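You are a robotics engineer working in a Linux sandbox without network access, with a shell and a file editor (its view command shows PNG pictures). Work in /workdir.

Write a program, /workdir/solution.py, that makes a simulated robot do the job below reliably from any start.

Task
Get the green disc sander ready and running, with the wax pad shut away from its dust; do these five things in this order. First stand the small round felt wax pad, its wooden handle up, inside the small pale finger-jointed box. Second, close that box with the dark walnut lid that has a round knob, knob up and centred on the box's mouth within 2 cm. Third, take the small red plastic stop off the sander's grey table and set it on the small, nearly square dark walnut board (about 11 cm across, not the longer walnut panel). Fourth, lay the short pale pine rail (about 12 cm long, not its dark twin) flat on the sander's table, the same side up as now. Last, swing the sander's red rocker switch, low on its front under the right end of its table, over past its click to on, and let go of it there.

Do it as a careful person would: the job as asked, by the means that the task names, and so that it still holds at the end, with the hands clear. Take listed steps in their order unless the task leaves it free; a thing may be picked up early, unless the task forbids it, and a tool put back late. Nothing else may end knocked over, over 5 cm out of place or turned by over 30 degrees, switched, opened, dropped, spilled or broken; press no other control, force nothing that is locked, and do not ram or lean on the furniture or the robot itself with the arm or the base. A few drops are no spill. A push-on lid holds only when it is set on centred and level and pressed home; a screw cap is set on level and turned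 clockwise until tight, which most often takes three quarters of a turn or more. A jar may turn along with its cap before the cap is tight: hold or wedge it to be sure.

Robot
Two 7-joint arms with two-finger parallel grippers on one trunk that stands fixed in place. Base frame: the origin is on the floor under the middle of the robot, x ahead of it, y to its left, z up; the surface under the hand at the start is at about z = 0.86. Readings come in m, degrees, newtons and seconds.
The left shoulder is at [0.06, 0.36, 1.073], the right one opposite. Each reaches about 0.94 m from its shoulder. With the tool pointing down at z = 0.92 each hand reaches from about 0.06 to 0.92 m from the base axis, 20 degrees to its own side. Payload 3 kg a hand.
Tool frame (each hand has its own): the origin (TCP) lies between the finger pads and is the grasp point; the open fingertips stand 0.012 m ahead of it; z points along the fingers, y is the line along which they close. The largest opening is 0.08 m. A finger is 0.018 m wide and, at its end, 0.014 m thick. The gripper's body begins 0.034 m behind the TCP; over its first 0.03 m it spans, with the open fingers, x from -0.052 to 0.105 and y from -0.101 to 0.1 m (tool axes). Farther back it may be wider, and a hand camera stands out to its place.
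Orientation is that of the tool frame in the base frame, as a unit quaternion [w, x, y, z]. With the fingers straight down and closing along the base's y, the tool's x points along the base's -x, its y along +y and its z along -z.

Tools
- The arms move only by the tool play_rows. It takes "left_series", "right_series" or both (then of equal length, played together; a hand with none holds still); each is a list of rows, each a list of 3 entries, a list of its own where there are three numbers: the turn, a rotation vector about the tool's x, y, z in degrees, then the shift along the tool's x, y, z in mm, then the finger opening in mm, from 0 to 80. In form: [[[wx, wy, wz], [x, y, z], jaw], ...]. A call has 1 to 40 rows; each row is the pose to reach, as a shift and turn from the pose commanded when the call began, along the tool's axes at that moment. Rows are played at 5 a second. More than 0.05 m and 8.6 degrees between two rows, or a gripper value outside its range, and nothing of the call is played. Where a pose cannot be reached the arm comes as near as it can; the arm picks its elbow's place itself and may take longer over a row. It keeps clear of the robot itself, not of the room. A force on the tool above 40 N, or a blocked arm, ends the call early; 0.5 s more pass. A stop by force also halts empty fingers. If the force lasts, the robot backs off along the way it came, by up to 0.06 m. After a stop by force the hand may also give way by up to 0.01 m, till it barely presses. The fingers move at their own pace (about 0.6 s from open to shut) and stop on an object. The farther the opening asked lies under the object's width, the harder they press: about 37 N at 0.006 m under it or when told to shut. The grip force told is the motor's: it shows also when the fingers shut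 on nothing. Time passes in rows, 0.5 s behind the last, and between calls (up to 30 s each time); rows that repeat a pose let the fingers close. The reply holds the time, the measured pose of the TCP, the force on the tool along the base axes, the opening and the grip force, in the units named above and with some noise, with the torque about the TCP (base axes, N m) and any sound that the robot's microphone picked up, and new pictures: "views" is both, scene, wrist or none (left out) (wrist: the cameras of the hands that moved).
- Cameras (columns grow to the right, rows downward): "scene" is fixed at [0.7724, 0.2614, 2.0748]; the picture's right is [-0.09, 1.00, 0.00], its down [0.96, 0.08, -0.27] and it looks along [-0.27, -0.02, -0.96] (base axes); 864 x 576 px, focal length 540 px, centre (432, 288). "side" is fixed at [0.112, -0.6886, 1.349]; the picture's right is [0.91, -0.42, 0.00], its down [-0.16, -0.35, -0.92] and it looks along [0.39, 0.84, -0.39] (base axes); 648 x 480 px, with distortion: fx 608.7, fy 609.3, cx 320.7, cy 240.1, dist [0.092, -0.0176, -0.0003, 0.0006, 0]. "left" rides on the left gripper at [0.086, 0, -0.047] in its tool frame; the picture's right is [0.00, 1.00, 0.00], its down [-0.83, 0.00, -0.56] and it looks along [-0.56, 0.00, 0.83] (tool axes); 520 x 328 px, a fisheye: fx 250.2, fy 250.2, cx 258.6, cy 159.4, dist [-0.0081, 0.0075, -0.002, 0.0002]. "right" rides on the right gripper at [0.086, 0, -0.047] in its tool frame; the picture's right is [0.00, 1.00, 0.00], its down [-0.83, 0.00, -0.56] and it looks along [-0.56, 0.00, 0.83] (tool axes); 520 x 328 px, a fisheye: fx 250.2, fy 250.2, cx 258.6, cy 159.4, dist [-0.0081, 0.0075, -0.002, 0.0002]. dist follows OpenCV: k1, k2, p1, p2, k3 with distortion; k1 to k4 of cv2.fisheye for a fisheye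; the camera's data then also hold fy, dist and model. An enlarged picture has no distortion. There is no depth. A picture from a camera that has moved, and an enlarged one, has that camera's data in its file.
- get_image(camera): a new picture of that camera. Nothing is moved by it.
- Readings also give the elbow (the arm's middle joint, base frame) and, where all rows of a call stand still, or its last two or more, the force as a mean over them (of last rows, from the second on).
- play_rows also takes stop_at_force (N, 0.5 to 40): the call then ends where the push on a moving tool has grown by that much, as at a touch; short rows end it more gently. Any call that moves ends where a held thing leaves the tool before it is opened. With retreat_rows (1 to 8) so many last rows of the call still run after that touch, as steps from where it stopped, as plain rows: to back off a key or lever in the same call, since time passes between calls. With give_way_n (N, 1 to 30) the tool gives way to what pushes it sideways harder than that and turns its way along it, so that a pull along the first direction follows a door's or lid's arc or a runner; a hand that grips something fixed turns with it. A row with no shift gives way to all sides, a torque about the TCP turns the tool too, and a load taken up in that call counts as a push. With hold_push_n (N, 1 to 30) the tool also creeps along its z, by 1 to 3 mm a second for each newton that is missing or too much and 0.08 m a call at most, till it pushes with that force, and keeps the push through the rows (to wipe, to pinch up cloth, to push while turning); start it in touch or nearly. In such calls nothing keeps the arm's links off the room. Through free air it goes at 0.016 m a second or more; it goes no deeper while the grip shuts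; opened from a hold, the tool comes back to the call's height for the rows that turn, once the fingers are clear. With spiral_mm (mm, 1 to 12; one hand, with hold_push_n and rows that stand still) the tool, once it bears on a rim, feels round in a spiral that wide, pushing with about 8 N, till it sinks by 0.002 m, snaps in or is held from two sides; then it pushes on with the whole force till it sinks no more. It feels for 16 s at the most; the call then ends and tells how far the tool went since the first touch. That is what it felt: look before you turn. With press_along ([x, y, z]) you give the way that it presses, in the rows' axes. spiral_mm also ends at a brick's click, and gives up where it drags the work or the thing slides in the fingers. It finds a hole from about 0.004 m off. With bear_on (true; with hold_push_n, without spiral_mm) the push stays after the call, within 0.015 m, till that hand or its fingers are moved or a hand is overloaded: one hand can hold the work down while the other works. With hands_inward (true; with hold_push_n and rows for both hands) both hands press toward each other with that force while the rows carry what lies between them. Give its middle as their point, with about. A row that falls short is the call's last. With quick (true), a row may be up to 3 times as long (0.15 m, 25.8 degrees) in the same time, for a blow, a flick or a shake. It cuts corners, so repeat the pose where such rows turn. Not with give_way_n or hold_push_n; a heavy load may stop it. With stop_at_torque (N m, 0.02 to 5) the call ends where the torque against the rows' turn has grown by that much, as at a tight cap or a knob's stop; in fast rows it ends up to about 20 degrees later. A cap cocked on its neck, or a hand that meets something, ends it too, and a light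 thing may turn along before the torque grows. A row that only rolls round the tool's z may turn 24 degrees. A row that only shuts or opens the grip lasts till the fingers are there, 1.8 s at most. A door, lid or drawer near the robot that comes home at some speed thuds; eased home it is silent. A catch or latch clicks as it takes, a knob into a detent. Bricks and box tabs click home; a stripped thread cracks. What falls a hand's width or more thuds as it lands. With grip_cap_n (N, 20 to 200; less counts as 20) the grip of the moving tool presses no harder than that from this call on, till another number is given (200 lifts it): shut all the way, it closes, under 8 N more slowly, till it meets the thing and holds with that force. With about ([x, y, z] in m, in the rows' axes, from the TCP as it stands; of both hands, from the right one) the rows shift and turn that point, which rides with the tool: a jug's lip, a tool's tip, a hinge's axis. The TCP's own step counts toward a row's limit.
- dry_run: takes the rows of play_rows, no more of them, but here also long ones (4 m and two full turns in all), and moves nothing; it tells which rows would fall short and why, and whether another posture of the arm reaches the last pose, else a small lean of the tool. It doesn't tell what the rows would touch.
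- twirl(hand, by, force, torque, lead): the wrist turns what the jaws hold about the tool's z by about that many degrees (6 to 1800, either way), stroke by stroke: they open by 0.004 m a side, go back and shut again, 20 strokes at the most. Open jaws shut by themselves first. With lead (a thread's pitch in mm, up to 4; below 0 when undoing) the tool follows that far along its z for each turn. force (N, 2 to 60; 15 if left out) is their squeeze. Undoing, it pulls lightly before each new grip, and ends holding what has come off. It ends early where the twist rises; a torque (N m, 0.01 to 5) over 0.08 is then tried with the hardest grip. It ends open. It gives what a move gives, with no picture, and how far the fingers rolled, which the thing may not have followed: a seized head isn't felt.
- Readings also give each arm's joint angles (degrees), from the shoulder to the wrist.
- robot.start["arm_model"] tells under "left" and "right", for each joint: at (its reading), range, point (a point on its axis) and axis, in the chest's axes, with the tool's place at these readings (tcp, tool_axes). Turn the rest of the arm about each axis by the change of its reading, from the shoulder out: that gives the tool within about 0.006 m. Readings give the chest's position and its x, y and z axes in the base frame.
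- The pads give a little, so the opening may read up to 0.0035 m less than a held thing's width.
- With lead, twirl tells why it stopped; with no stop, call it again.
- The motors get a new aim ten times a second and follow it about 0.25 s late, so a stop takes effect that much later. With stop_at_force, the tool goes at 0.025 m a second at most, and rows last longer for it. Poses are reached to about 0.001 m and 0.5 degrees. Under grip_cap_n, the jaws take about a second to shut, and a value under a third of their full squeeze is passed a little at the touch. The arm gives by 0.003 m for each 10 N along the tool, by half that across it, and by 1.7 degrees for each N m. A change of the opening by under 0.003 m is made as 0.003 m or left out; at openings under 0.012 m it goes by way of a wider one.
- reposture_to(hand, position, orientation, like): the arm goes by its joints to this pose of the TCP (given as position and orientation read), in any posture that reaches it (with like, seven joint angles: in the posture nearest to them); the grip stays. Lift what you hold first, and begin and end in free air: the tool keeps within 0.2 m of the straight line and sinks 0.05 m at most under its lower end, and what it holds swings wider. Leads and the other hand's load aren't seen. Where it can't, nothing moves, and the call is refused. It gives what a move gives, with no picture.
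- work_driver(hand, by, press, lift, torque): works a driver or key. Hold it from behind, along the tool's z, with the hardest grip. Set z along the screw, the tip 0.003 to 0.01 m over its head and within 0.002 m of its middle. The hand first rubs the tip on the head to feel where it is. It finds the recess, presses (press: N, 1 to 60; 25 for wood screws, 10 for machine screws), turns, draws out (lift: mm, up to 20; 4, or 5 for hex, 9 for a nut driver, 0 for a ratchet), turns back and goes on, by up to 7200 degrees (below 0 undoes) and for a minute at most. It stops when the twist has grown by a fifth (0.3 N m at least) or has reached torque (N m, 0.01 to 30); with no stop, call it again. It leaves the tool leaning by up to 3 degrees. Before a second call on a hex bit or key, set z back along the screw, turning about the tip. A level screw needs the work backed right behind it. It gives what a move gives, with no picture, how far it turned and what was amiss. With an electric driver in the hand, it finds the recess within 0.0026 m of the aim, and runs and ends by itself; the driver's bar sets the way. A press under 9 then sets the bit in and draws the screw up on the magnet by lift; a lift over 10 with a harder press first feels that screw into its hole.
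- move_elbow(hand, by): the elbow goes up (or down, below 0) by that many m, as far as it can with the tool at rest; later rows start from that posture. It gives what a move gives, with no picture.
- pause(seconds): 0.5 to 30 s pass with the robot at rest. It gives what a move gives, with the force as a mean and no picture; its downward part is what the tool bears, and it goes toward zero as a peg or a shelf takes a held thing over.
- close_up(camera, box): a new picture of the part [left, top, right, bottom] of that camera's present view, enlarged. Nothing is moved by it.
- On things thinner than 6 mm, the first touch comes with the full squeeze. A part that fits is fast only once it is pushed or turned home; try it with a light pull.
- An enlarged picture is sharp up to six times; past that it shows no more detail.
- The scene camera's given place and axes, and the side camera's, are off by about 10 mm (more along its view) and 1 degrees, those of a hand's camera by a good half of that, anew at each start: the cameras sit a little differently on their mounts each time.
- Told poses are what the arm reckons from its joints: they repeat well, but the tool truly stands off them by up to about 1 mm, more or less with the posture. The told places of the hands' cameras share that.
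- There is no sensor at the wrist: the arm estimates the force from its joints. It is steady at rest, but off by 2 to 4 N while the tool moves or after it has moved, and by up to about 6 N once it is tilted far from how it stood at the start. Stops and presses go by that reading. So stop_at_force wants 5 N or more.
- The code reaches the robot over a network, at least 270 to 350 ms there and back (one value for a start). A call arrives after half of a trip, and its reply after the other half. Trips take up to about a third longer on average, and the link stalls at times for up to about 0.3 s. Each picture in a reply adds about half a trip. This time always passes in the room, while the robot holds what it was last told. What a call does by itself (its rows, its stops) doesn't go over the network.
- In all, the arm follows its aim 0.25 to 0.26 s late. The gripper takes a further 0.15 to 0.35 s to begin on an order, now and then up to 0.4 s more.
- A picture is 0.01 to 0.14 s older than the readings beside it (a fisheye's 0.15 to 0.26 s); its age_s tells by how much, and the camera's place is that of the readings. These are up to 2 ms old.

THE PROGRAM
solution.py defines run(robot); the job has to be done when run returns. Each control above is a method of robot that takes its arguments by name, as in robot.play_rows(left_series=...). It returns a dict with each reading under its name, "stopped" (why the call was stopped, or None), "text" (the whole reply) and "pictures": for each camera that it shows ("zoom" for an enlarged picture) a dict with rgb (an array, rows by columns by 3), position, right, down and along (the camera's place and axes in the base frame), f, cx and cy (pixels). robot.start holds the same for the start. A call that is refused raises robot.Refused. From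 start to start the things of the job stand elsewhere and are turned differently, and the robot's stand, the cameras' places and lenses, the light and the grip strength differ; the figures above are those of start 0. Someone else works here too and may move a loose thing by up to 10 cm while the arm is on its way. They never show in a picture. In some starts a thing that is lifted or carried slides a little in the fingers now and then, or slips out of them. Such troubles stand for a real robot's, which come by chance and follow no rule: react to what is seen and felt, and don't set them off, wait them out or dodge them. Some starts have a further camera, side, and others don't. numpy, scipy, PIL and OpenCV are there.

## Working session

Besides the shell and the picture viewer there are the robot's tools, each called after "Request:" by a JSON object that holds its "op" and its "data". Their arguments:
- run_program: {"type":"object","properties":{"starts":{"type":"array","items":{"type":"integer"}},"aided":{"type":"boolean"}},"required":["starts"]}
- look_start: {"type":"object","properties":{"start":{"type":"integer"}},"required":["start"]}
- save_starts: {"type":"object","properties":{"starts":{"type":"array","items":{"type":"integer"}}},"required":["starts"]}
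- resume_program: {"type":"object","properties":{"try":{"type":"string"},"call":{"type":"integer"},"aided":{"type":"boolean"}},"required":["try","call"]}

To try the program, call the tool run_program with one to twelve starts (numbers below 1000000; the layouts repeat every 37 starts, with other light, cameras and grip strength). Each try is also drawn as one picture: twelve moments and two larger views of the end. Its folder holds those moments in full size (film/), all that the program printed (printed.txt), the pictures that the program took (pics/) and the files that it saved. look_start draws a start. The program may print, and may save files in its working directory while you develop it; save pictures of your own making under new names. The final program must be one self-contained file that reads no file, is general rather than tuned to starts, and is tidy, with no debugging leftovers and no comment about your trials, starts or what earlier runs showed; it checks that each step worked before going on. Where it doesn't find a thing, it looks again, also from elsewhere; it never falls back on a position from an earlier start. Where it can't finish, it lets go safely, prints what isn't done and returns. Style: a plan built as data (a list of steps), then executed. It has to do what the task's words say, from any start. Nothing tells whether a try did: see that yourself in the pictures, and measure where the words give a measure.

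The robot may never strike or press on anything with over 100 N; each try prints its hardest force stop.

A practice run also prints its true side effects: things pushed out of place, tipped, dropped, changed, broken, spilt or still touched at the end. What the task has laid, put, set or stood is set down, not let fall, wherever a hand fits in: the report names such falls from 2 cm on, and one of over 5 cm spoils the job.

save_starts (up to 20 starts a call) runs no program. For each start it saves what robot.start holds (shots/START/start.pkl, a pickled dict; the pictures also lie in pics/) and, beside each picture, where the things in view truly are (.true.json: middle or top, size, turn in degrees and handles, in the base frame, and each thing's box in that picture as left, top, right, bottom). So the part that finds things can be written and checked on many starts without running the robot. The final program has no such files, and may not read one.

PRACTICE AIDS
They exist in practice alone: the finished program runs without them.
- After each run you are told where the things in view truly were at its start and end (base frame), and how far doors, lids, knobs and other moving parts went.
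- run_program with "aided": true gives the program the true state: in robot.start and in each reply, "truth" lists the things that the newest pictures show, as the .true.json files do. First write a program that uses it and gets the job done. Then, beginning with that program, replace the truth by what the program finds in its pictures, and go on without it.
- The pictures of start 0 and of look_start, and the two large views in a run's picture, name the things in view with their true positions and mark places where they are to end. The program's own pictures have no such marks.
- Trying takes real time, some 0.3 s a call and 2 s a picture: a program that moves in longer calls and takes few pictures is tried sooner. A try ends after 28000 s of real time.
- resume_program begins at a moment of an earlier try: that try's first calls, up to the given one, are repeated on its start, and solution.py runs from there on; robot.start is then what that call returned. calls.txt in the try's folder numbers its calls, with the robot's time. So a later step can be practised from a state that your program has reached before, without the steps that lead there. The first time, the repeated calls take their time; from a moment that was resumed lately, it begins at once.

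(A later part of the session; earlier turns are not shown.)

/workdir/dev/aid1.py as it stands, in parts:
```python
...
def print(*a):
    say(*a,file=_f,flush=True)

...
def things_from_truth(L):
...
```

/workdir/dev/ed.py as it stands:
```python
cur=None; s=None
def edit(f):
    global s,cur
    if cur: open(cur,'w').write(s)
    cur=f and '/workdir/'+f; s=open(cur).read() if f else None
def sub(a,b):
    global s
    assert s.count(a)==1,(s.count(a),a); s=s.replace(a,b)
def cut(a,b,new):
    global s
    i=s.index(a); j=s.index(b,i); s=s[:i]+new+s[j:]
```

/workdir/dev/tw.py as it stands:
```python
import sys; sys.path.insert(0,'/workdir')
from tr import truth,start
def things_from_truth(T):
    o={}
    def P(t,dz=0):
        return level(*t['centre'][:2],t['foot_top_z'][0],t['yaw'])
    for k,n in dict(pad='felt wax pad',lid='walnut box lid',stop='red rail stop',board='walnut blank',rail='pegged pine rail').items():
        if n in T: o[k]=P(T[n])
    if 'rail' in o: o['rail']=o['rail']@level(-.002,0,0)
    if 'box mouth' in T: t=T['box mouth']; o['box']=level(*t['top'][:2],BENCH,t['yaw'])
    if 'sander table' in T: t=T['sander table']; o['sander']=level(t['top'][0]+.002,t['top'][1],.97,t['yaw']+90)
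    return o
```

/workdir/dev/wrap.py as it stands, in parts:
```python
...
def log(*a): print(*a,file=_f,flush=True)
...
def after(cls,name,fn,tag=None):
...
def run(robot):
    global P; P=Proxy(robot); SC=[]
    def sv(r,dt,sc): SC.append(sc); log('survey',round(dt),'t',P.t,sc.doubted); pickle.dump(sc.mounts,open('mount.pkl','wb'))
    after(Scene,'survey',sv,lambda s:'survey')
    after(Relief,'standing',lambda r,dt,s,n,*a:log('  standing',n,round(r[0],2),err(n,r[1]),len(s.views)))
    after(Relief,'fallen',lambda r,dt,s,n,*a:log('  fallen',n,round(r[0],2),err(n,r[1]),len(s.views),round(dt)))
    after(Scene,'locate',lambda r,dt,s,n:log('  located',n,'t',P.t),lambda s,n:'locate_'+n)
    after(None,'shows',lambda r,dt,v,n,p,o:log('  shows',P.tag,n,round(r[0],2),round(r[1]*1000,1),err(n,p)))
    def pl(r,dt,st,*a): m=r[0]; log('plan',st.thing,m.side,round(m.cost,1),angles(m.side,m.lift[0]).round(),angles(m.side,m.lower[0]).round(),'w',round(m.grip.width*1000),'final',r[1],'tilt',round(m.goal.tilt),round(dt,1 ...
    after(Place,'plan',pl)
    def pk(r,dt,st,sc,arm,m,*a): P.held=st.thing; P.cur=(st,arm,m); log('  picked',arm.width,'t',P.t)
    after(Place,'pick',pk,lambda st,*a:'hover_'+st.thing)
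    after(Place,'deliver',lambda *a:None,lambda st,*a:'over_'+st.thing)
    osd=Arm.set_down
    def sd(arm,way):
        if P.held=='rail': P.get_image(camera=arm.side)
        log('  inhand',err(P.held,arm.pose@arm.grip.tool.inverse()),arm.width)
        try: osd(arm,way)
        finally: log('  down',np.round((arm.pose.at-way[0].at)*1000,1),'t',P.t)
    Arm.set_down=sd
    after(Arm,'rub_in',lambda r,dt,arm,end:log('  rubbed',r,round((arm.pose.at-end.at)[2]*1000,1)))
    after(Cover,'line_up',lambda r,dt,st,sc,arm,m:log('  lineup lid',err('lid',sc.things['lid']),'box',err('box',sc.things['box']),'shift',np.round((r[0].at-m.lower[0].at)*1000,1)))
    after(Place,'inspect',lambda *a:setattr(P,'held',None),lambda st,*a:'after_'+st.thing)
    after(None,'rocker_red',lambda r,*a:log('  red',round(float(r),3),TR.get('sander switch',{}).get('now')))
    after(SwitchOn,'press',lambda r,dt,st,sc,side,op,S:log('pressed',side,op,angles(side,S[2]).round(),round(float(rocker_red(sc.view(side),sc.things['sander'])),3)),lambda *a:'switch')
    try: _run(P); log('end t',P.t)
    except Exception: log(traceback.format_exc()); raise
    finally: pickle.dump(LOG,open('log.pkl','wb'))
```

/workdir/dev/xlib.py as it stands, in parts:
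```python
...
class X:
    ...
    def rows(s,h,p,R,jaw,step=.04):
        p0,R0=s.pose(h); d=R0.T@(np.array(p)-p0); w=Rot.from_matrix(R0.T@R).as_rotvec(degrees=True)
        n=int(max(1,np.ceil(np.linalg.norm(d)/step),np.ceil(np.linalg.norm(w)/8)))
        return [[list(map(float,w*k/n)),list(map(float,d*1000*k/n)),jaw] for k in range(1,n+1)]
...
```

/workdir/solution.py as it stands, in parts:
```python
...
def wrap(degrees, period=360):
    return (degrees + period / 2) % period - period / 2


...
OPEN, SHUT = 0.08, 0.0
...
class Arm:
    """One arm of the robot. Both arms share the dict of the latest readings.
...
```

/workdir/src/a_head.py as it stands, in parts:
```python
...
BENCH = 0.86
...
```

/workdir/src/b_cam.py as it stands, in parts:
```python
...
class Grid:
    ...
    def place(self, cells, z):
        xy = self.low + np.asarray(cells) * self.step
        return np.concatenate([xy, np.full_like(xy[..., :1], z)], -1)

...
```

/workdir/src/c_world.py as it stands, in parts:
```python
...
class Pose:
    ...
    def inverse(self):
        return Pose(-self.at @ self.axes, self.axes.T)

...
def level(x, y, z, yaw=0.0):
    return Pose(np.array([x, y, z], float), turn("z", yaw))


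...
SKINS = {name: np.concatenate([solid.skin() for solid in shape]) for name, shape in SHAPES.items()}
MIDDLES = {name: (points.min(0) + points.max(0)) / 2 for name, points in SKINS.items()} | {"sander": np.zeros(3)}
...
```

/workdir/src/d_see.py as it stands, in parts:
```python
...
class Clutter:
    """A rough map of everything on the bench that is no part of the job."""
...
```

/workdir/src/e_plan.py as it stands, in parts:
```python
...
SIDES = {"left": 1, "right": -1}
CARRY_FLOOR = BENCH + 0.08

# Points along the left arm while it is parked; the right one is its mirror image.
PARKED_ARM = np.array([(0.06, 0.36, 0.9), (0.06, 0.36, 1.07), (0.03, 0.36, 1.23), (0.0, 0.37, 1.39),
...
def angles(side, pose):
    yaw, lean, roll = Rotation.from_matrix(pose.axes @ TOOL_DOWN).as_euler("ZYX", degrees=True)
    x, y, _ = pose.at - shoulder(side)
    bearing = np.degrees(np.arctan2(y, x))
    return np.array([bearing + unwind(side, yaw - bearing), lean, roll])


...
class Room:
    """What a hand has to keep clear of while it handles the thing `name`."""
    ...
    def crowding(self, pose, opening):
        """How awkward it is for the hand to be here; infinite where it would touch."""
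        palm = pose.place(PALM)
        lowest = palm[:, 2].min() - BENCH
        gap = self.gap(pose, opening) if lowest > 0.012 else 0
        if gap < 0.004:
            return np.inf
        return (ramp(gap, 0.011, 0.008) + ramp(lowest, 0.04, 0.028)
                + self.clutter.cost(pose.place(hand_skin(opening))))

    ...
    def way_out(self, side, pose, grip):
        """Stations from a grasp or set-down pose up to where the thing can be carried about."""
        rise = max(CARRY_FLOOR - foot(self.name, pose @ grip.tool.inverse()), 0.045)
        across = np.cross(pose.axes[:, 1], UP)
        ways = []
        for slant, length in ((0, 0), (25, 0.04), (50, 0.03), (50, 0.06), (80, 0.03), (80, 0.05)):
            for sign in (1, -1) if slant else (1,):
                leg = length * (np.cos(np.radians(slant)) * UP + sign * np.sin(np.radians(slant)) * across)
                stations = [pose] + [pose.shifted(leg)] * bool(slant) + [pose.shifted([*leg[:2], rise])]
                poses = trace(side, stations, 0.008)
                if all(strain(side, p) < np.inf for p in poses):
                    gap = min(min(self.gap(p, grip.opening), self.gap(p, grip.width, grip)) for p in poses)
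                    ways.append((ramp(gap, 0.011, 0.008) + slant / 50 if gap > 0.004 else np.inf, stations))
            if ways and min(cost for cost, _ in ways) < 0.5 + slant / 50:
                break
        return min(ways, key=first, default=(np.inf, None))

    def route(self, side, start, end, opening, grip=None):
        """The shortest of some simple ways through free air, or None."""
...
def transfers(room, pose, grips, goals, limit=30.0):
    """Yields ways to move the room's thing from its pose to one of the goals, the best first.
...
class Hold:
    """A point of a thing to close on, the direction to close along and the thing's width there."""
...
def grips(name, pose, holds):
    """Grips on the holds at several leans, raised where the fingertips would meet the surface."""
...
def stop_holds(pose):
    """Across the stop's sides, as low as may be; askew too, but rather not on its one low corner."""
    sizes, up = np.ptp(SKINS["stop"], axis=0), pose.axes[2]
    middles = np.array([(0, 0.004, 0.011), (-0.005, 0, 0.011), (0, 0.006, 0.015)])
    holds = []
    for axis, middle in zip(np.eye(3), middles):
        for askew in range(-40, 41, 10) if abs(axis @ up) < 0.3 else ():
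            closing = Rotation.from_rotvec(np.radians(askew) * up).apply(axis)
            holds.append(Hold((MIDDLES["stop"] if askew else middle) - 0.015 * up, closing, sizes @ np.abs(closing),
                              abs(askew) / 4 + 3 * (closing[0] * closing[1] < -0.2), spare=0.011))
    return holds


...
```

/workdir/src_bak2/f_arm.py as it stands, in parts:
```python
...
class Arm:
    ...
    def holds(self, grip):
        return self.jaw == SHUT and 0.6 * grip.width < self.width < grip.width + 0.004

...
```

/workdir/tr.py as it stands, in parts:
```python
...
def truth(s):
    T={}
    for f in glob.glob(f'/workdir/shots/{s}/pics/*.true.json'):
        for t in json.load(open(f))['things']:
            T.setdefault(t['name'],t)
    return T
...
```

```bash
cd /workdir; cat > dev/t11.py <<'E'
exec(open('/workdir/dev/lib.py').read())
rng=np.random.default_rng(int(sys.argv[1])); C=[]; T=[]
def plan(th,name,holds,goal):
    room=Room(th,Clutter(),name)
    for p in itertools.islice(transfers(room,th[name],list(grips(name,th[name],holds(th[name]))),goal(th)),12):
        if room.route(p.side,p.lift[-1],p.lower[-1],p.grip.width,p.grip): return p
for s in [0,5,7,10,11,12,13,14,15,19,20,21,21,23,25,30,36]*int(sys.argv[2]):
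    th=things_from_truth(truth(s)); th['lid']=th['box']@level(0,0,.056); th['pad']=th['box']@level(0,0,.005)
    th['sander']=th['sander']@level(*rng.normal(0,.0012,2),0,rng.normal(0,.3))
    if sys.argv[3]=='noise': th['stop']=th['stop']@level(*rng.normal(0,.0015,2),0,rng.normal(0,2))
    else:
        while True:
            q=level(rng.uniform(10,33)/1000,rng.uniform(-70,70)/1000,0,rng.uniform(0,360))
            if q.place(SKINS['stop'])[:,0].max()<.051: break
        th['stop']=th['sander']@q
    t=time.time(); p=plan(th,'stop',stop_holds,on_board); q=th['sander'].inverse()@th['stop']; T.append(time.time()-t)
    C.append(p.cost if p else 99)
    if not p or p.cost>16: print(s,round(th['sander'].at[0],2),(q.at[:2]*1000).round(),round(q.yaw),p and (round(p.cost,1),round(p.grip.width*1000),angles(p.side,p.lift[0]).round()),flush=True)
print(np.percentile(C,[25,50,75,90]).round(1),'none',sum(c==99 for c in C),'of',len(C),'time',np.mean(T).round(1),np.max(T).round(1))
E
(OMP_NUM_THREADS=1 python3 dev/t11.py 0 4 noise > /tmp/a.txt & OMP_NUM_THREADS=1 python3 dev/t11.py 1 4 any > /tmp/b.txt; wait); cat /tmp/a.txt; echo; cat /tmp/b.txt
python3 - <<'E'
exec(open('/workdir/dev/ed.py').read())
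edit('src/e_plan.py')
cut("        for askew in range(-40, 41, 10)","    return holds",'''        for askew, aside in itertools.product(range(-40, 41, 10), (0, -0.005, 0.005)) if abs(axis @ up) < 0.3 else ():
            closing = Rotation.from_rotvec(np.radians(askew) * up).apply(axis)
            point = (MIDDLES["stop"] if askew else middle) - 0.015 * up + aside * np.cross(closing, up)
            cost = abs(askew) / 4 + abs(aside) * (300 + 20 * abs(askew)) + 3 * (closing[0] * closing[1] < -0.2)
            holds.append(Hold(point, closing, sizes @ np.abs(closing), cost, spare=0.011))
''')
sub("        if gap < 0.004:\n","        if gap < LEAST_GAP:\n")
sub("if gap > 0.004 else np.inf","if gap > LEAST_GAP else np.inf")
sub("CARRY_FLOOR = BENCH + 0.08\n","CARRY_FLOOR = BENCH + 0.08\nLEAST_GAP = 0.003\n")
edit(None)
E
echo ======; (OMP_NUM_THREADS=1 python3 dev/t11.py 0 4 noise > /tmp/a.txt & OMP_NUM_THREADS=1 python3 dev/t11.py 1 4 any > /tmp/b.txt; wait); cat /tmp/a.txt; echo; cat /tmp/b.txt
```

```text
21 0.85 [ 26. -34.] -59 (np.float64(16.7), 42, array([-179.,   40.,    0.]))
21 0.85 [ 27. -33.] -59 (np.float64(16.6), 42, array([-178.,   40.,    0.]))
36 0.8 [29. -1.] -178 None
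11 0.8 [31. -0.] 111 (np.float64(16.9), 40, array([-179.,   40.,    0.]))
21 0.85 [ 29. -36.] -60 (np.float64(17.9), 42, array([-179.,   40.,    0.]))
21 0.85 [ 28. -37.] -60 (np.float64(16.9), 42, array([-180.,   40.,    0.]))
36 0.8 [28.  1.] -178 None
21 0.85 [ 25. -35.] -60 (np.float64(16.0), 42, array([-180.,   40.,    0.]))
21 0.85 [ 32. -35.] -60 (np.float64(21.0), 42, array([-181.,   30.,    0.]))
36 0.8 [31. -2.] 180 None
21 0.85 [ 30. -35.] -58 (np.float64(20.0), 42, array([-179.,   40.,   -0.]))
21 0.85 [ 28. -35.] -59 (np.float64(17.2), 42, array([-180.,   40.,    0.]))
[ 3.5  7.9 12.  17. ] none 3 of 68 time 0.8 2.2

11 0.8 [28. 16.] -30 (np.float64(17.3), 40, array([-180.,   40.,    0.]))
30 0.75 [27. 22.] 155 (np.float64(19.5), 37, array([-185.,   40.,    0.]))
7 0.75 [18. -7.] 132 (np.float64(17.6), 42, array([-168.,   40.,    0.]))
11 0.8 [27. 14.] -30 (np.float64(17.0), 40, array([-180.,   40.,    0.]))
13 0.75 [28.  4.] 54 (np.float64(18.8), 43, array([-176.,   40.,    0.]))
23 0.75 [29. 18.] 131 (np.float64(21.2), 43, array([-180.,   40.,    0.]))
30 0.75 [28. 15.] -50 (np.float64(23.2), 43, array([-180.,   40.,    0.]))
13 0.75 [ 26. -48.] 139 (np.float64(16.4), 42, array([-181.,   10.,    0.]))
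23 0.75 [ 32. -21.] -88 None
25 0.75 [23.  8.] 180 None
30 0.75 [ 29. -62.] 139 (np.float64(16.8), 42, array([-181.,   20.,    0.]))
15 0.75 [20. 19.] 137 (np.float64(18.6), 43, array([-172.,   40.,   -0.]))
25 0.75 [ 26. -40.] 116 (np.float64(18.2), 42, array([-184.,   30.,    0.]))
[ 4.   6.9 13.6 18.3] none 2 of 68 time 0.9 3.2
======
21 0.85 [ 26. -34.] -59 (np.float64(16.7), 42, array([-179.,   40.,    0.]))
21 0.85 [ 27. -33.] -59 (np.float64(16.6), 42, array([-178.,   40.,    0.]))
21 0.85 [ 29. -36.] -60 (np.float64(17.9), 42, array([-179.,   40.,    0.]))
21 0.85 [ 28. -37.] -60 (np.float64(16.9), 42, array([-180.,   40.,    0.]))
21 0.85 [ 32. -35.] -60 (np.float64(21.0), 42, array([-181.,   30.,    0.]))
21 0.85 [ 30. -35.] -58 (np.float64(20.0), 42, array([-179.,   40.,   -0.]))
21 0.85 [ 28. -35.] -59 (np.float64(17.2), 42, array([-180.,   40.,    0.]))
[ 3.5  6.9 10.5 15.3] none 0 of 68 time 1.3 4.5

11 0.8 [28. 16.] -30 (np.float64(17.3), 40, array([-180.,   40.,    0.]))
30 0.75 [27. 22.] 155 (np.float64(19.5), 37, array([-185.,   40.,    0.]))
13 0.75 [28.  4.] 54 (np.float64(18.8), 43, array([-176.,   40.,    0.]))
23 0.75 [29. 18.] 131 (np.float64(21.2), 43, array([-180.,   40.,    0.]))
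30 0.75 [28. 15.] -50 (np.float64(23.2), 43, array([-180.,   40.,    0.]))
13 0.75 [ 26. -48.] 139 (np.float64(16.4), 42, array([-181.,   10.,    0.]))
30 0.75 [ 29. -62.] 139 (np.float64(16.8), 42, array([-181.,   20.,    0.]))
[ 4.   6.7 11.7 15.1] none 0 of 68 time 1.5 4.6
```

```bash
cd /workdir; python3 - <<'E'
exec(open('/workdir/dev/ed.py').read())
edit('dev/wrap.py')
sub("    after(Arm,'rub_in'",'''    osj=Arm.set_jaw
    def sj(arm,o):
        if o==SHUT and arm.grip: t=P.tag; P.tag='grasp_'+arm.grip.thing; P.get_image(camera=arm.side); P.tag=t
        osj(arm,o)
    Arm.set_jaw=sj
    after(Arm,'rub_in\'''')
edit(None)
E
cat > dev/hook.py <<'E'
RNG=np.random.default_rng(); DROPPED=set()
TILT=dict(pad=.6,lid=0,stop=.5,rail=0); WHICH=('pad','lid','stop','rail')
def HOOK(s,n,a):
    if n!='play_rows' or not getattr(s,'held',None): return
    st,arm,m=s.cur; key=arm.side+'_series'
    if st.thing in DROPPED or st.thing not in WHICH or key not in a or arm.way_up or not arm.grip or len(a[key])<5: return
    DROPPED.add(st.thing); rows=a[key]; k=int(RNG.integers(2,len(rows)+1)); wide=arm.grip.width*1000+16; z=[0,0,0]
    pl=lambda r:s.r.play_rows(**{key:r})
    if RNG.random()<TILT[st.thing]:
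        pl(rows[:k]); deg=min(75,60-angles(arm.side,m.lift[0])[1]); 
        pl([[[0,deg*i/10,0],z,0] for i in range(1,11)]); pl([[z,z,wide]]*3); rep=pl([[[0,-deg*i/10,0],z,0] for i in range(1,11)]); how='tilted'
    else:
        pl([[r[0],r[1],wide if i>=k-4 else 0] for i,r in enumerate(rows[:k])]); rep=pl([[z,z,0]]*3); how='plain'
    log('  HOOK drop',st.thing,how,rep[arm.side+'_position']); return rep
E
cat src/[a-y]_*.py dev/wrap.py dev/hook.py > solution.py
```

```text
(no output)
```

Request:
{"op": "run_program", "data": {"starts": [1,8,16,21,28,35], "aided": true}}

```text
start 1: the program ran to its end; ended at 390 s after 163 calls; force stops 0; side effects: wax pad tipped; picture: runs/023_start1/film.png
truly, at the start (base frame, m): felt wax pad middle [0.493, 0.164, 0.885], turned -24.0 degrees; finger-jointed box top [0.7, 0.11, 0.865], turned -90.0 degrees; walnut box lid middle [0.291, -0.032, 0.877], turned -90.0 degrees; box mouth top [0.7, 0.11, 0.916], turned -90.0 degrees; red rail stop middle [0.717, 0.406, 0.985], turned 79.0 degrees; walnut blank middle [0.83, 0.629, 0.868], turned 107.0 degrees; pegged pine rail middle [0.62, 0.512, 0.871], turned -175.0 degrees; sander table top [0.746, 0.34, 0.97], turned -90.0 degrees; sander switch middle [0.793, 0.219, 0.908], turned to -11.0 degrees (shut -11.0, open 11.0); head up button middle [0.575, -0.072, 0.911], slid to -0.0 (shut 0.0, open 0.002); carver power button middle [0.555, -0.028, 0.911], slid to -0.0 (shut 0.0, open 0.002); carriage forward button middle [0.575, -0.113, 0.911], slid to -0.0 (shut 0.0, open 0.002); head down button middle [0.532, -0.072, 0.911], slid to -0.0 (shut 0.0, open 0.002); carriage back button middle [0.532, -0.113, 0.911], slid to -0.0 (shut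 0.0, open 0.002); gantry away button middle [0.575, -0.154, 0.911], slid to -0.0 (shut 0.0, open 0.002); gantry return button middle [0.532, -0.154, 0.911], slid to -0.0 (shut 0.0, open 0.002)
truly, at the end (base frame, m): felt wax pad middle [0.53, 0.114, 0.88], turned -74.0 degrees; finger-jointed box top [0.7, 0.11, 0.865], turned -90.0 degrees; walnut box lid middle [0.291, -0.032, 0.877], turned -90.0 degrees; box mouth top [0.7, 0.11, 0.916], turned -90.0 degrees; red rail stop middle [0.717, 0.406, 0.985], turned 79.0 degrees; walnut blank middle [0.83, 0.629, 0.868], turned 107.0 degrees; pegged pine rail middle [0.62, 0.512, 0.871], turned -175.0 degrees; sander table top [0.746, 0.34, 0.97], turned -90.0 degrees; sander switch middle [0.793, 0.219, 0.908], turned to -11.0 degrees (shut -11.0, open 11.0); oil dish middle [0.56, 0.63, 0.875], turned -82.0 degrees
truly, parts that move: sander switch turns from -11 (shut) to 11 (open) degrees: -11 at the start, -11 to -11 on the way, -11 at the end; head up button slides from 0 (shut) to 2 (open) mm: -0 at the start, -0 to -0 on the way, -0 at the end; carver power button slides from 0 (shut) to 2 (open) mm: -0 at the start, -0 to -0 on the way, -0 at the end; carriage forward button slides from 0 (shut) to 2 (open) mm: -0 at the start, -0 to -0 on the way, -0 at the end; head down button slides from 0 (shut) to 2 (open) mm: -0 at the start, -0 to -0 on the way, -0 at the end; carriage back button slides from 0 (shut) to 2 (open) mm: -0 at the start, -0 to -0 on the way, -0 at the end; gantry away button slides from 0 (shut) to 2 (open) mm: -0 at the start, -0 to -0 on the way, -0 at the end; gantry return button slides from 0 (shut) to 2 (open) mm: -0 at the start, -0 to -0 on the way, -0 at the end
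stand the wax pad in the box: the fingers missed the pad
stand the wax pad in the box: the left arm lost the pad
stand the wax pad in the box: the pad may not be where it was
stand the wax pad in the box: the left arm stopped in row 7 (left hand): the force on the tool changed by as much as was asked
stand the wax pad in the box: the left arm stopped in row 7 (left hand): the force on the tool changed by as much as was asked
Not done: stand the wax pad in the box
Not done: close the box with its lid
Not done: set the stop on the walnut board
Not done: lay the pine rail on the sander's table
Not done: switch the sander on

start 8: the program ran to its end; ended at 643 s after 270 calls; force stops 0; side effects: none; picture: runs/023_start8/film.png
truly, at the start (base frame, m): felt wax pad middle [0.431, 0.027, 0.885], turned -35.0 degrees; finger-jointed box top [0.75, 0.11, 0.865], turned -90.0 degrees; walnut box lid middle [0.506, 0.218, 0.877], turned -90.0 degrees; box mouth top [0.75, 0.11, 0.916], turned -90.0 degrees; red rail stop middle [0.769, 0.38, 0.985], turned -158.0 degrees; walnut blank middle [0.83, 0.6, 0.868], turned 177.0 degrees; pegged pine rail middle [0.488, 0.436, 0.871], turned 33.0 degrees; sander table top [0.796, 0.34, 0.97], turned -90.0 degrees; sander switch middle [0.843, 0.219, 0.908], turned to -11.0 degrees (shut -11.0, open 11.0); carver power button middle [0.605, -0.028, 0.911], slid to -0.0 (shut 0.0, open 0.002); head down button middle [0.582, -0.072, 0.911], slid to -0.0 (shut 0.0, open 0.002); carriage back button middle [0.582, -0.113, 0.911], slid to -0.0 (shut 0.0, open 0.002); head up button middle [0.625, -0.072, 0.911], slid to -0.0 (shut 0.0, open 0.002); carriage forward button middle [0.625, -0.113,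 0.911], slid to -0.0 (shut 0.0, open 0.002); gantry return button middle [0.582, -0.154, 0.911], slid to -0.0 (shut 0.0, open 0.002); gantry away button middle [0.625, -0.154, 0.911], slid to -0.0 (shut 0.0, open 0.002)
truly, at the end (base frame, m): felt wax pad middle [0.751, 0.11, 0.89], turned -41.0 degrees; walnut box lid middle [0.75, 0.11, 0.933], turned -90.0 degrees; box mouth top [0.75, 0.11, 0.916], turned -90.0 degrees; red rail stop middle [0.835, 0.598, 0.888], turned -118.0 degrees; walnut blank middle [0.831, 0.601, 0.868], turned 176.0 degrees; pegged pine rail middle [0.796, 0.301, 0.981], turned -111.0 degrees; sander table top [0.796, 0.34, 0.97], turned -90.0 degrees; sander switch middle [0.843, 0.219, 0.908], turned to 10.9 degrees (shut -11.0, open 11.0)
truly, parts that move: sander switch turns from -11 (shut) to 11 (open) degrees: -11 at the start, -11 to 10.9 on the way, 10.9 at the end; carver power button slides from 0 (shut) to 2 (open) mm: -0 at the start, -0 to -0 on the way, -0 at the end; head down button slides from 0 (shut) to 2 (open) mm: -0 at the start, -0 to -0 on the way, -0 at the end; carriage back button slides from 0 (shut) to 2 (open) mm: -0 at the start, -0 to -0 on the way, -0 at the end; head up button slides from 0 (shut) to 2 (open) mm: -0 at the start, -0 to -0 on the way, -0 at the end; carriage forward button slides from 0 (shut) to 2 (open) mm: -0 at the start, -0 to -0 on the way, -0 at the end; gantry return button slides from 0 (shut) to 2 (open) mm: -0 at the start, -0 to -0 on the way, -0 at the end; gantry away button slides from 0 (shut) to 2 (open) mm: -0 at the start, -0 to -0 on the way, -0 at the end
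stand the wax pad in the box: the left arm lost the pad
Done: stand the wax pad in the box
close the box with its lid: the left arm lost the lid
Done: close the box with its lid
set the stop on the walnut board: the left arm lost the stop
set the stop on the walnut board: the left arm stopped in row 11 (left hand): the force on the tool changed by as much as was asked
set the stop on the walnut board: the left arm stopped in row 12 (left hand): the force on the tool changed by as much as was asked
set the stop on the walnut board: the left arm stopped in row 12 (left hand): the force on the tool changed by as much as was asked
Done: set the stop on the walnut board
lay the pine rail on the sander's table: the left arm lost the rail
Done: lay the pine rail on the sander's table
Done: switch the sander on

start 16: the program ran to its end; ended at 265 s after 119 calls; force stops 0; side effects: wax pad tipped; wax pad was dropped, not set down; felt wax pad was let fall 8 cm into its place; picture: runs/023_start16/film.png
truly, at the start (base frame, m): felt wax pad middle [0.482, 0.129, 0.885], turned 56.0 degrees; finger-jointed box top [0.7, 0.11, 0.865], turned -90.0 degrees; walnut box lid middle [0.377, 0.155, 0.877], turned -90.0 degrees; box mouth top [0.7, 0.11, 0.916], turned -90.0 degrees; red rail stop middle [0.727, 0.393, 0.985], turned -171.0 degrees; walnut blank middle [0.855, 0.591, 0.868], turned 93.0 degrees; pegged pine rail middle [0.731, 0.511, 0.871], turned 114.0 degrees; sander table top [0.746, 0.34, 0.97], turned -90.0 degrees; sander switch middle [0.793, 0.219, 0.908], turned to -11.0 degrees (shut -11.0, open 11.0); head down button middle [0.532, -0.072, 0.911], slid to -0.0 (shut 0.0, open 0.002); carver power button middle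 [0.555, -0.028, 0.911], slid to -0.0 (shut 0.0, open 0.002); head up button middle [0.575, -0.072, 0.911], slid to -0.0 (shut 0.0, open 0.002); carriage back button middle [0.532, -0.113, 0.911], slid to -0.0 (shut 0.0, open 0.002); carriage forward button middle [0.575, -0.113, 0.911], slid to -0.0 (shut 0.0, open 0.002); gantry return button middle [0.532, -0.154, 0.911], slid to -0.0 (shut 0.0, open 0.002); gantry away button middle [0.575, -0.154, 0.911], slid to -0.0 (shut 0.0, open 0.002)
truly, at the end (base frame, m): felt wax pad middle [0.625, 0.161, 0.88], turned -168.0 degrees; finger-jointed box top [0.7, 0.11, 0.865], turned -90.0 degrees; walnut box lid middle [0.377, 0.155, 0.877], turned -90.0 degrees; box mouth top [0.7, 0.11, 0.916], turned -90.0 degrees; red rail stop middle [0.727, 0.393, 0.985], turned -171.0 degrees; walnut blank middle [0.855, 0.591, 0.868], turned 93.0 degrees; pegged pine rail middle [0.731, 0.511, 0.871], turned 114.0 degrees; sander table top [0.746, 0.34, 0.97], turned -90.0 degrees; sander switch middle [0.793, 0.219, 0.908], turned to -11.0 degrees (shut -11.0, open 11.0); oil dish middle [0.56, 0.63, 0.875], turned -82.0 degrees
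truly, parts that move: sander switch turns from -11 (shut) to 11 (open) degrees: -11 at the start, -11 to -11 on the way, -11 at the end; head down button slides from 0 (shut) to 2 (open) mm: -0 at the start, -0 to -0 on the way, -0 at the end; carver power button slides from 0 (shut) to 2 (open) mm: -0 at the start, -0 to -0 on the way, -0 at the end; head up button slides from 0 (shut) to 2 (open) mm: -0 at the start, -0 to -0 on the way, -0 at the end; carriage back button slides from 0 (shut) to 2 (open) mm: -0 at the start, -0 to -0 on the way, -0 at the end; carriage forward button slides from 0 (shut) to 2 (open) mm: -0 at the start, -0 to -0 on the way, -0 at the end; gantry return button slides from 0 (shut) to 2 (open) mm: -0 at the start, -0 to -0 on the way, -0 at the end; gantry away button slides from 0 (shut) to 2 (open) mm: -0 at the start, -0 to -0 on the way, -0 at the end
stand the wax pad in the box: the left arm lost the pad
stand the wax pad in the box: there is no way to grip the pad
stand the wax pad in the box: there is no way to grip the pad
stand the wax pad in the box: there is no way to grip the pad
stand the wax pad in the box: there is no way to grip the pad
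stand the wax pad in the box: there is no way to grip the pad
stand the wax pad in the box: there is no way to grip the pad
Not done: stand the wax pad in the box
Not done: close the box with its lid
Not done: set the stop on the walnut board
Not done: lay the pine rail on the sander's table
Not done: switch the sander on

start 21: the program ran to its end; ended at 751 s after 298 calls; force stops 0; side effects: red stop was dropped, not set down; red rail stop was let fall 14 cm into its place; picture: runs/023_start21/film.png
truly, at the start (base frame, m): felt wax pad middle [0.436, 0.007, 0.885], turned -179.0 degrees; finger-jointed box top [0.8, -0.09, 0.865], turned -90.0 degrees; walnut box lid middle [0.359, -0.256, 0.877], turned -90.0 degrees; box mouth top [0.8, -0.09, 0.916], turned -90.0 degrees; red rail stop middle [0.878, 0.105, 0.985], turned -60.0 degrees; walnut blank middle [0.961, 0.385, 0.868], turned 18.0 degrees; pegged pine rail middle [0.82, 0.316, 0.871], turned -10.0 degrees; sander table top [0.846, 0.14, 0.97], turned -90.0 degrees; sander switch middle [0.893, 0.019, 0.908], turned to -11.0 degrees (shut -11.0, open 11.0); carver power button middle [0.655, -0.228, 0.911], slid to -0.0 (shut 0.0, open 0.002); head down button middle [0.632, -0.272, 0.911], slid to -0.0 (shut 0.0, open 0.002); head up button middle [0.675, -0.272, 0.911], slid to -0.0 (shut 0.0, open 0.002); carriage back button middle [0.632, -0.313, 0.911], slid to -0.0 (shut 0.0, open 0.002); carriage forward button middle [0.675, -0.313, 0.911], slid to -0.0 (shut 0.0, open 0.002); gantry return button middle [0.632, -0.354, 0.911], slid to -0.0 (shut 0.0, open 0.002); gantry away button middle [0.675, -0.354, 0.911], slid to -0.0 (shut 0.0, open 0.002)
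truly, at the end (base frame, m): felt wax pad middle [0.802, -0.089, 0.89], turned -165.0 degrees; walnut box lid middle [0.801, -0.091, 0.933], turned 90.0 degrees; box mouth top [0.8, -0.09, 0.916], turned -90.0 degrees; red rail stop middle [1.042, 0.263, 0.875], turned -7.0 degrees; walnut blank middle [0.961, 0.385, 0.868], turned 18.0 degrees; pegged pine rail middle [0.82, 0.316, 0.871], turned -10.0 degrees; sander table top [0.846, 0.14, 0.97], turned -90.0 degrees; sander switch middle [0.893, 0.019, 0.908], turned to -11.0 degrees (shut -11.0, open 11.0)
truly, parts that move: sander switch turns from -11 (shut) to 11 (open) degrees: -11 at the start, -11 to -11 on the way, -11 at the end; carver power button slides from 0 (shut) to 2 (open) mm: -0 at the start, -0 to -0 on the way, -0 at the end; head down button slides from 0 (shut) to 2 (open) mm: -0 at the start, -0 to -0 on the way, -0 at the end; head up button slides from 0 (shut) to 2 (open) mm: -0 at the start, -0 to -0 on the way, -0 at the end; carriage back button slides from 0 (shut) to 2 (open) mm: -0 at the start, -0 to -0 on the way, -0 at the end; carriage forward button slides from 0 (shut) to 2 (open) mm: -0 at the start, -0 to -0 on the way, -0 at the end; gantry return button slides from 0 (shut) to 2 (open) mm: -0 at the start, -0 to -0 on the way, -0 at the end; gantry away button slides from 0 (shut) to 2 (open) mm: -0 at the start, -0 to -0 on the way, -0 at the end
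stand the wax pad in the box: the right arm lost the pad
Done: stand the wax pad in the box
close the box with its lid: the right arm lost the lid
Done: close the box with its lid
set the stop on the walnut board: the left arm lost the stop
set the stop on the walnut board: there is no way to grip the stop
set the stop on the walnut board: there is no way to grip the stop
set the stop on the walnut board: there is no way to grip the stop
set the stop on the walnut board: there is no way to grip the stop
set the stop on the walnut board: there is no way to grip the stop
set the stop on the walnut board: there is no way to grip the stop
Not done: set the stop on the walnut board
Not done: lay the pine rail on the sander's table
Not done: switch the sander on

start 28: the program ran to its end; ended at 741 s after 305 calls; force stops 0; side effects: wax pad tipped; picture: runs/023_start28/film.png
truly, at the start (base frame, m): felt wax pad middle [0.526, 0.016, 0.885], turned -40.0 degrees; finger-jointed box top [0.7, 0.06, 0.865], turned -90.0 degrees; walnut box lid middle [0.314, -0.068, 0.877], turned -90.0 degrees; box mouth top [0.7, 0.06, 0.916], turned -90.0 degrees; red rail stop middle [0.745, 0.237, 0.985], turned -63.0 degrees; walnut blank middle [0.814, 0.545, 0.868], turned -132.0 degrees; pegged pine rail middle [0.405, 0.387, 0.871], turned -41.0 degrees; sander table top [0.746, 0.29, 0.97], turned -90.0 degrees; sander switch middle [0.793, 0.169, 0.908], turned to -11.0 degrees (shut -11.0, open 11.0); head down button middle [0.532, -0.122, 0.911], slid to -0.0 (shut 0.0, open 0.002); carver power button middle [0.555, -0.078, 0.911], slid to -0.0 (shut 0.0, open 0.002); carriage back button middle [0.532, -0.163, 0.911], slid to -0.0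 (shut 0.0, open 0.002); head up button middle [0.575, -0.122, 0.911], slid to -0.0 (shut 0.0, open 0.002); carriage forward button middle [0.575, -0.163, 0.911], slid to -0.0 (shut 0.0, open 0.002); gantry return button middle [0.532, -0.204, 0.911], slid to -0.0 (shut 0.0, open 0.002); gantry away button middle [0.575, -0.204, 0.911], slid to -0.0 (shut 0.0, open 0.002)
truly, at the end (base frame, m): felt wax pad middle [0.709, 0.055, 0.89], turned -98.0 degrees; finger-jointed box top [0.701, 0.06, 0.865], turned -90.0 degrees; walnut box lid middle [0.314, -0.068, 0.877], turned -90.0 degrees; box mouth top [0.701, 0.06, 0.916], turned -90.0 degrees; red rail stop middle [0.745, 0.237, 0.985], turned -63.0 degrees; walnut blank middle [0.814, 0.545, 0.868], turned -132.0 degrees; pegged pine rail middle [0.405, 0.387, 0.871], turned -41.0 degrees; sander table top [0.746, 0.29, 0.97], turned -90.0 degrees; sander switch middle [0.793, 0.169, 0.908], turned to -11.0 degrees (shut -11.0, open 11.0); oil dish middle [0.56, 0.58, 0.875], turned -82.0 degrees; sanding block middle [0.575, 0.685, 0.875], turned -19.0 degrees
truly, parts that move: sander switch turns from -11 (shut) to 11 (open) degrees: -11 at the start, -11 to -11 on the way, -11 at the end; head down button slides from 0 (shut) to 2 (open) mm: -0 at the start, -0 to -0 on the way, -0 at the end; carver power button slides from 0 (shut) to 2 (open) mm: -0 at the start, -0 to -0 on the way, -0 at the end; carriage back button slides from 0 (shut) to 2 (open) mm: -0 at the start, -0 to -0 on the way, -0 at the end; head up button slides from 0 (shut) to 2 (open) mm: -0 at the start, -0 to -0 on the way, -0 at the end; carriage forward button slides from 0 (shut) to 2 (open) mm: -0 at the start, -0 to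 -0 on the way, -0 at the end; gantry return button slides from 0 (shut) to 2 (open) mm: -0 at the start, -0 to -0 on the way, -0 at the end; gantry away button slides from 0 (shut) to 2 (open) mm: -0 at the start, -0 to -0 on the way, -0 at the end
stand the wax pad in the box: the left arm lost the pad
stand the wax pad in the box: the pad is nowhere to be seen
stand the wax pad in the box: the pad is nowhere to be seen
stand the wax pad in the box: the pad is nowhere to be seen
stand the wax pad in the box: the pad is nowhere to be seen
stand the wax pad in the box: the pad is nowhere to be seen
stand the wax pad in the box: the pad is nowhere to be seen
Not done: stand the wax pad in the box
Not done: close the box with its lid
Not done: set the stop on the walnut board
Not done: lay the pine rail on the sander's table
Not done: switch the sander on

start 35: the program ran to its end; ended at 934 s after 354 calls; force stops 0; side effects: pegged pine was dropped, not set down; red stop was dropped, not set down; red rail stop was let fall 9 cm into its place; pegged pine rail was let fall 10 cm into its place; picture: runs/023_start35/film.png
truly, at the start (base frame, m): felt wax pad middle [0.515, -0.266, 0.885], turned 86.0 degrees; finger-jointed box top [0.7, -0.19, 0.865], turned -90.0 degrees; walnut box lid middle [0.363, -0.052, 0.877], turned -90.0 degrees; box mouth top [0.7, -0.19, 0.916], turned -90.0 degrees; red rail stop middle [0.755, 0.066, 0.985], turned 105.0 degrees; walnut blank middle [0.877, 0.242, 0.868], turned -34.0 degrees; pegged pine rail middle [0.459, 0.306, 0.871], turned 70.0 degrees; sander table top [0.746, 0.04, 0.97], turned -90.0 degrees; sander switch middle [0.793, -0.081, 0.908], turned to -11.0 degrees (shut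 -11.0, open 11.0); carver power button middle [0.555, -0.328, 0.911], slid to -0.0 (shut 0.0, open 0.002); head up button middle [0.575, -0.372, 0.911], slid to -0.0 (shut 0.0, open 0.002); head down button middle [0.532, -0.372, 0.911], slid to -0.0 (shut 0.0, open 0.002); carriage forward button middle [0.575, -0.413, 0.911], slid to -0.0 (shut 0.0, open 0.002); carriage back button middle [0.532, -0.413, 0.911], slid to -0.0 (shut 0.0, open 0.002); gantry away button middle [0.575, -0.454, 0.911], slid to -0.0 (shut 0.0, open 0.002); gantry return button middle [0.532, -0.454, 0.911], slid to -0.0 (shut 0.0, open 0.002)
truly, at the end (base frame, m): felt wax pad middle [0.7, -0.19, 0.89], turned 93.0 degrees; walnut box lid middle [0.701, -0.19, 0.933], turned -90.0 degrees; box mouth top [0.7, -0.19, 0.916], turned -90.0 degrees; red rail stop middle [0.877, 0.241, 0.891], turned 72.0 degrees; walnut blank middle [0.877, 0.242, 0.868], turned -34.0 degrees; pegged pine rail middle [0.589, 0.181, 0.871], turned 32.0 degrees; sander table top [0.746, 0.04, 0.97], turned -90.0 degrees; sander switch middle [0.793, -0.081, 0.908], turned to -11.0 degrees (shut -11.0, open 11.0); gantry return button middle [0.532, -0.454, 0.911], slid to -0.0 (shut 0.0, open 0.002); gantry away button middle [0.575, -0.454, 0.911], slid to -0.0 (shut 0.0, open 0.002); carriage back button middle [0.532, -0.413, 0.911], slid to -0.0 (shut 0.0, open 0.002); carriage forward button middle [0.575, -0.413, 0.911], slid to -0.0 (shut 0.0, open 0.002); head down button middle [0.532, -0.372, 0.911], slid to -0.0 (shut 0.0, open 0.002)
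truly, parts that move: sander switch turns from -11 (shut) to 11 (open) degrees: -11 at the start, -11 to -11 on the way, -11 at the end; carver power button slides from 0 (shut) to 2 (open) mm: -0 at the start, -0 to -0 on the way, -0 at the end; head up button slides from 0 (shut) to 2 (open) mm: -0 at the start, -0 to -0 on the way, -0 at the end; head down button slides from 0 (shut) to 2 (open) mm: -0 at the start, -0 to -0 on the way, -0 at the end; carriage forward button slides from 0 (shut) to 2 (open) mm: -0 at the start, -0 to -0 on the way, -0 at the end; carriage back button slides from 0 (shut) to 2 (open) mm: -0 at the start, -0 to -0 on the way, -0 at the end; gantry away button slides from 0 (shut) to 2 (open) mm: -0 at the start, -0 to -0 on the way, -0 at the end; gantry return button slides from 0 (shut) to 2 (open) mm: -0 at the start, -0 to -0 on the way, -0 at the end
stand the wax pad in the box: the right arm lost the pad
stand the wax pad in the box: the pad may not be where it was
Done: stand the wax pad in the box
close the box with its lid: the right arm lost the lid
Done: close the box with its lid
set the stop on the walnut board: the left arm lost the stop
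set the stop on the walnut board: the stop may not be where it was
Done: set the stop on the walnut board
lay the pine rail on the sander's table: the right arm lost the rail
lay the pine rail on the sander's table: the right arm stopped in row 8 (right hand): the force on the tool changed by as much as was asked
lay the pine rail on the sander's table: the left arm stopped in row 9 (left hand): the force on the tool changed by as much as was asked
lay the pine rail on the sander's table: the right arm stopped in row 9 (right hand): the force on the tool changed by as much as was asked
lay the pine rail on the sander's table: the right arm stopped in row 8 (right hand): the force on the tool changed by as much as was asked
lay the pine rail on the sander's table: the left arm stopped in row 9 (left hand): the force on the tool changed by as much as was asked
lay the pine rail on the sander's table: the right arm stopped in row 8 (right hand): the force on the tool changed by as much as was asked
Not done: lay the pine rail on the sander's table
Not done: switch the sander on
```

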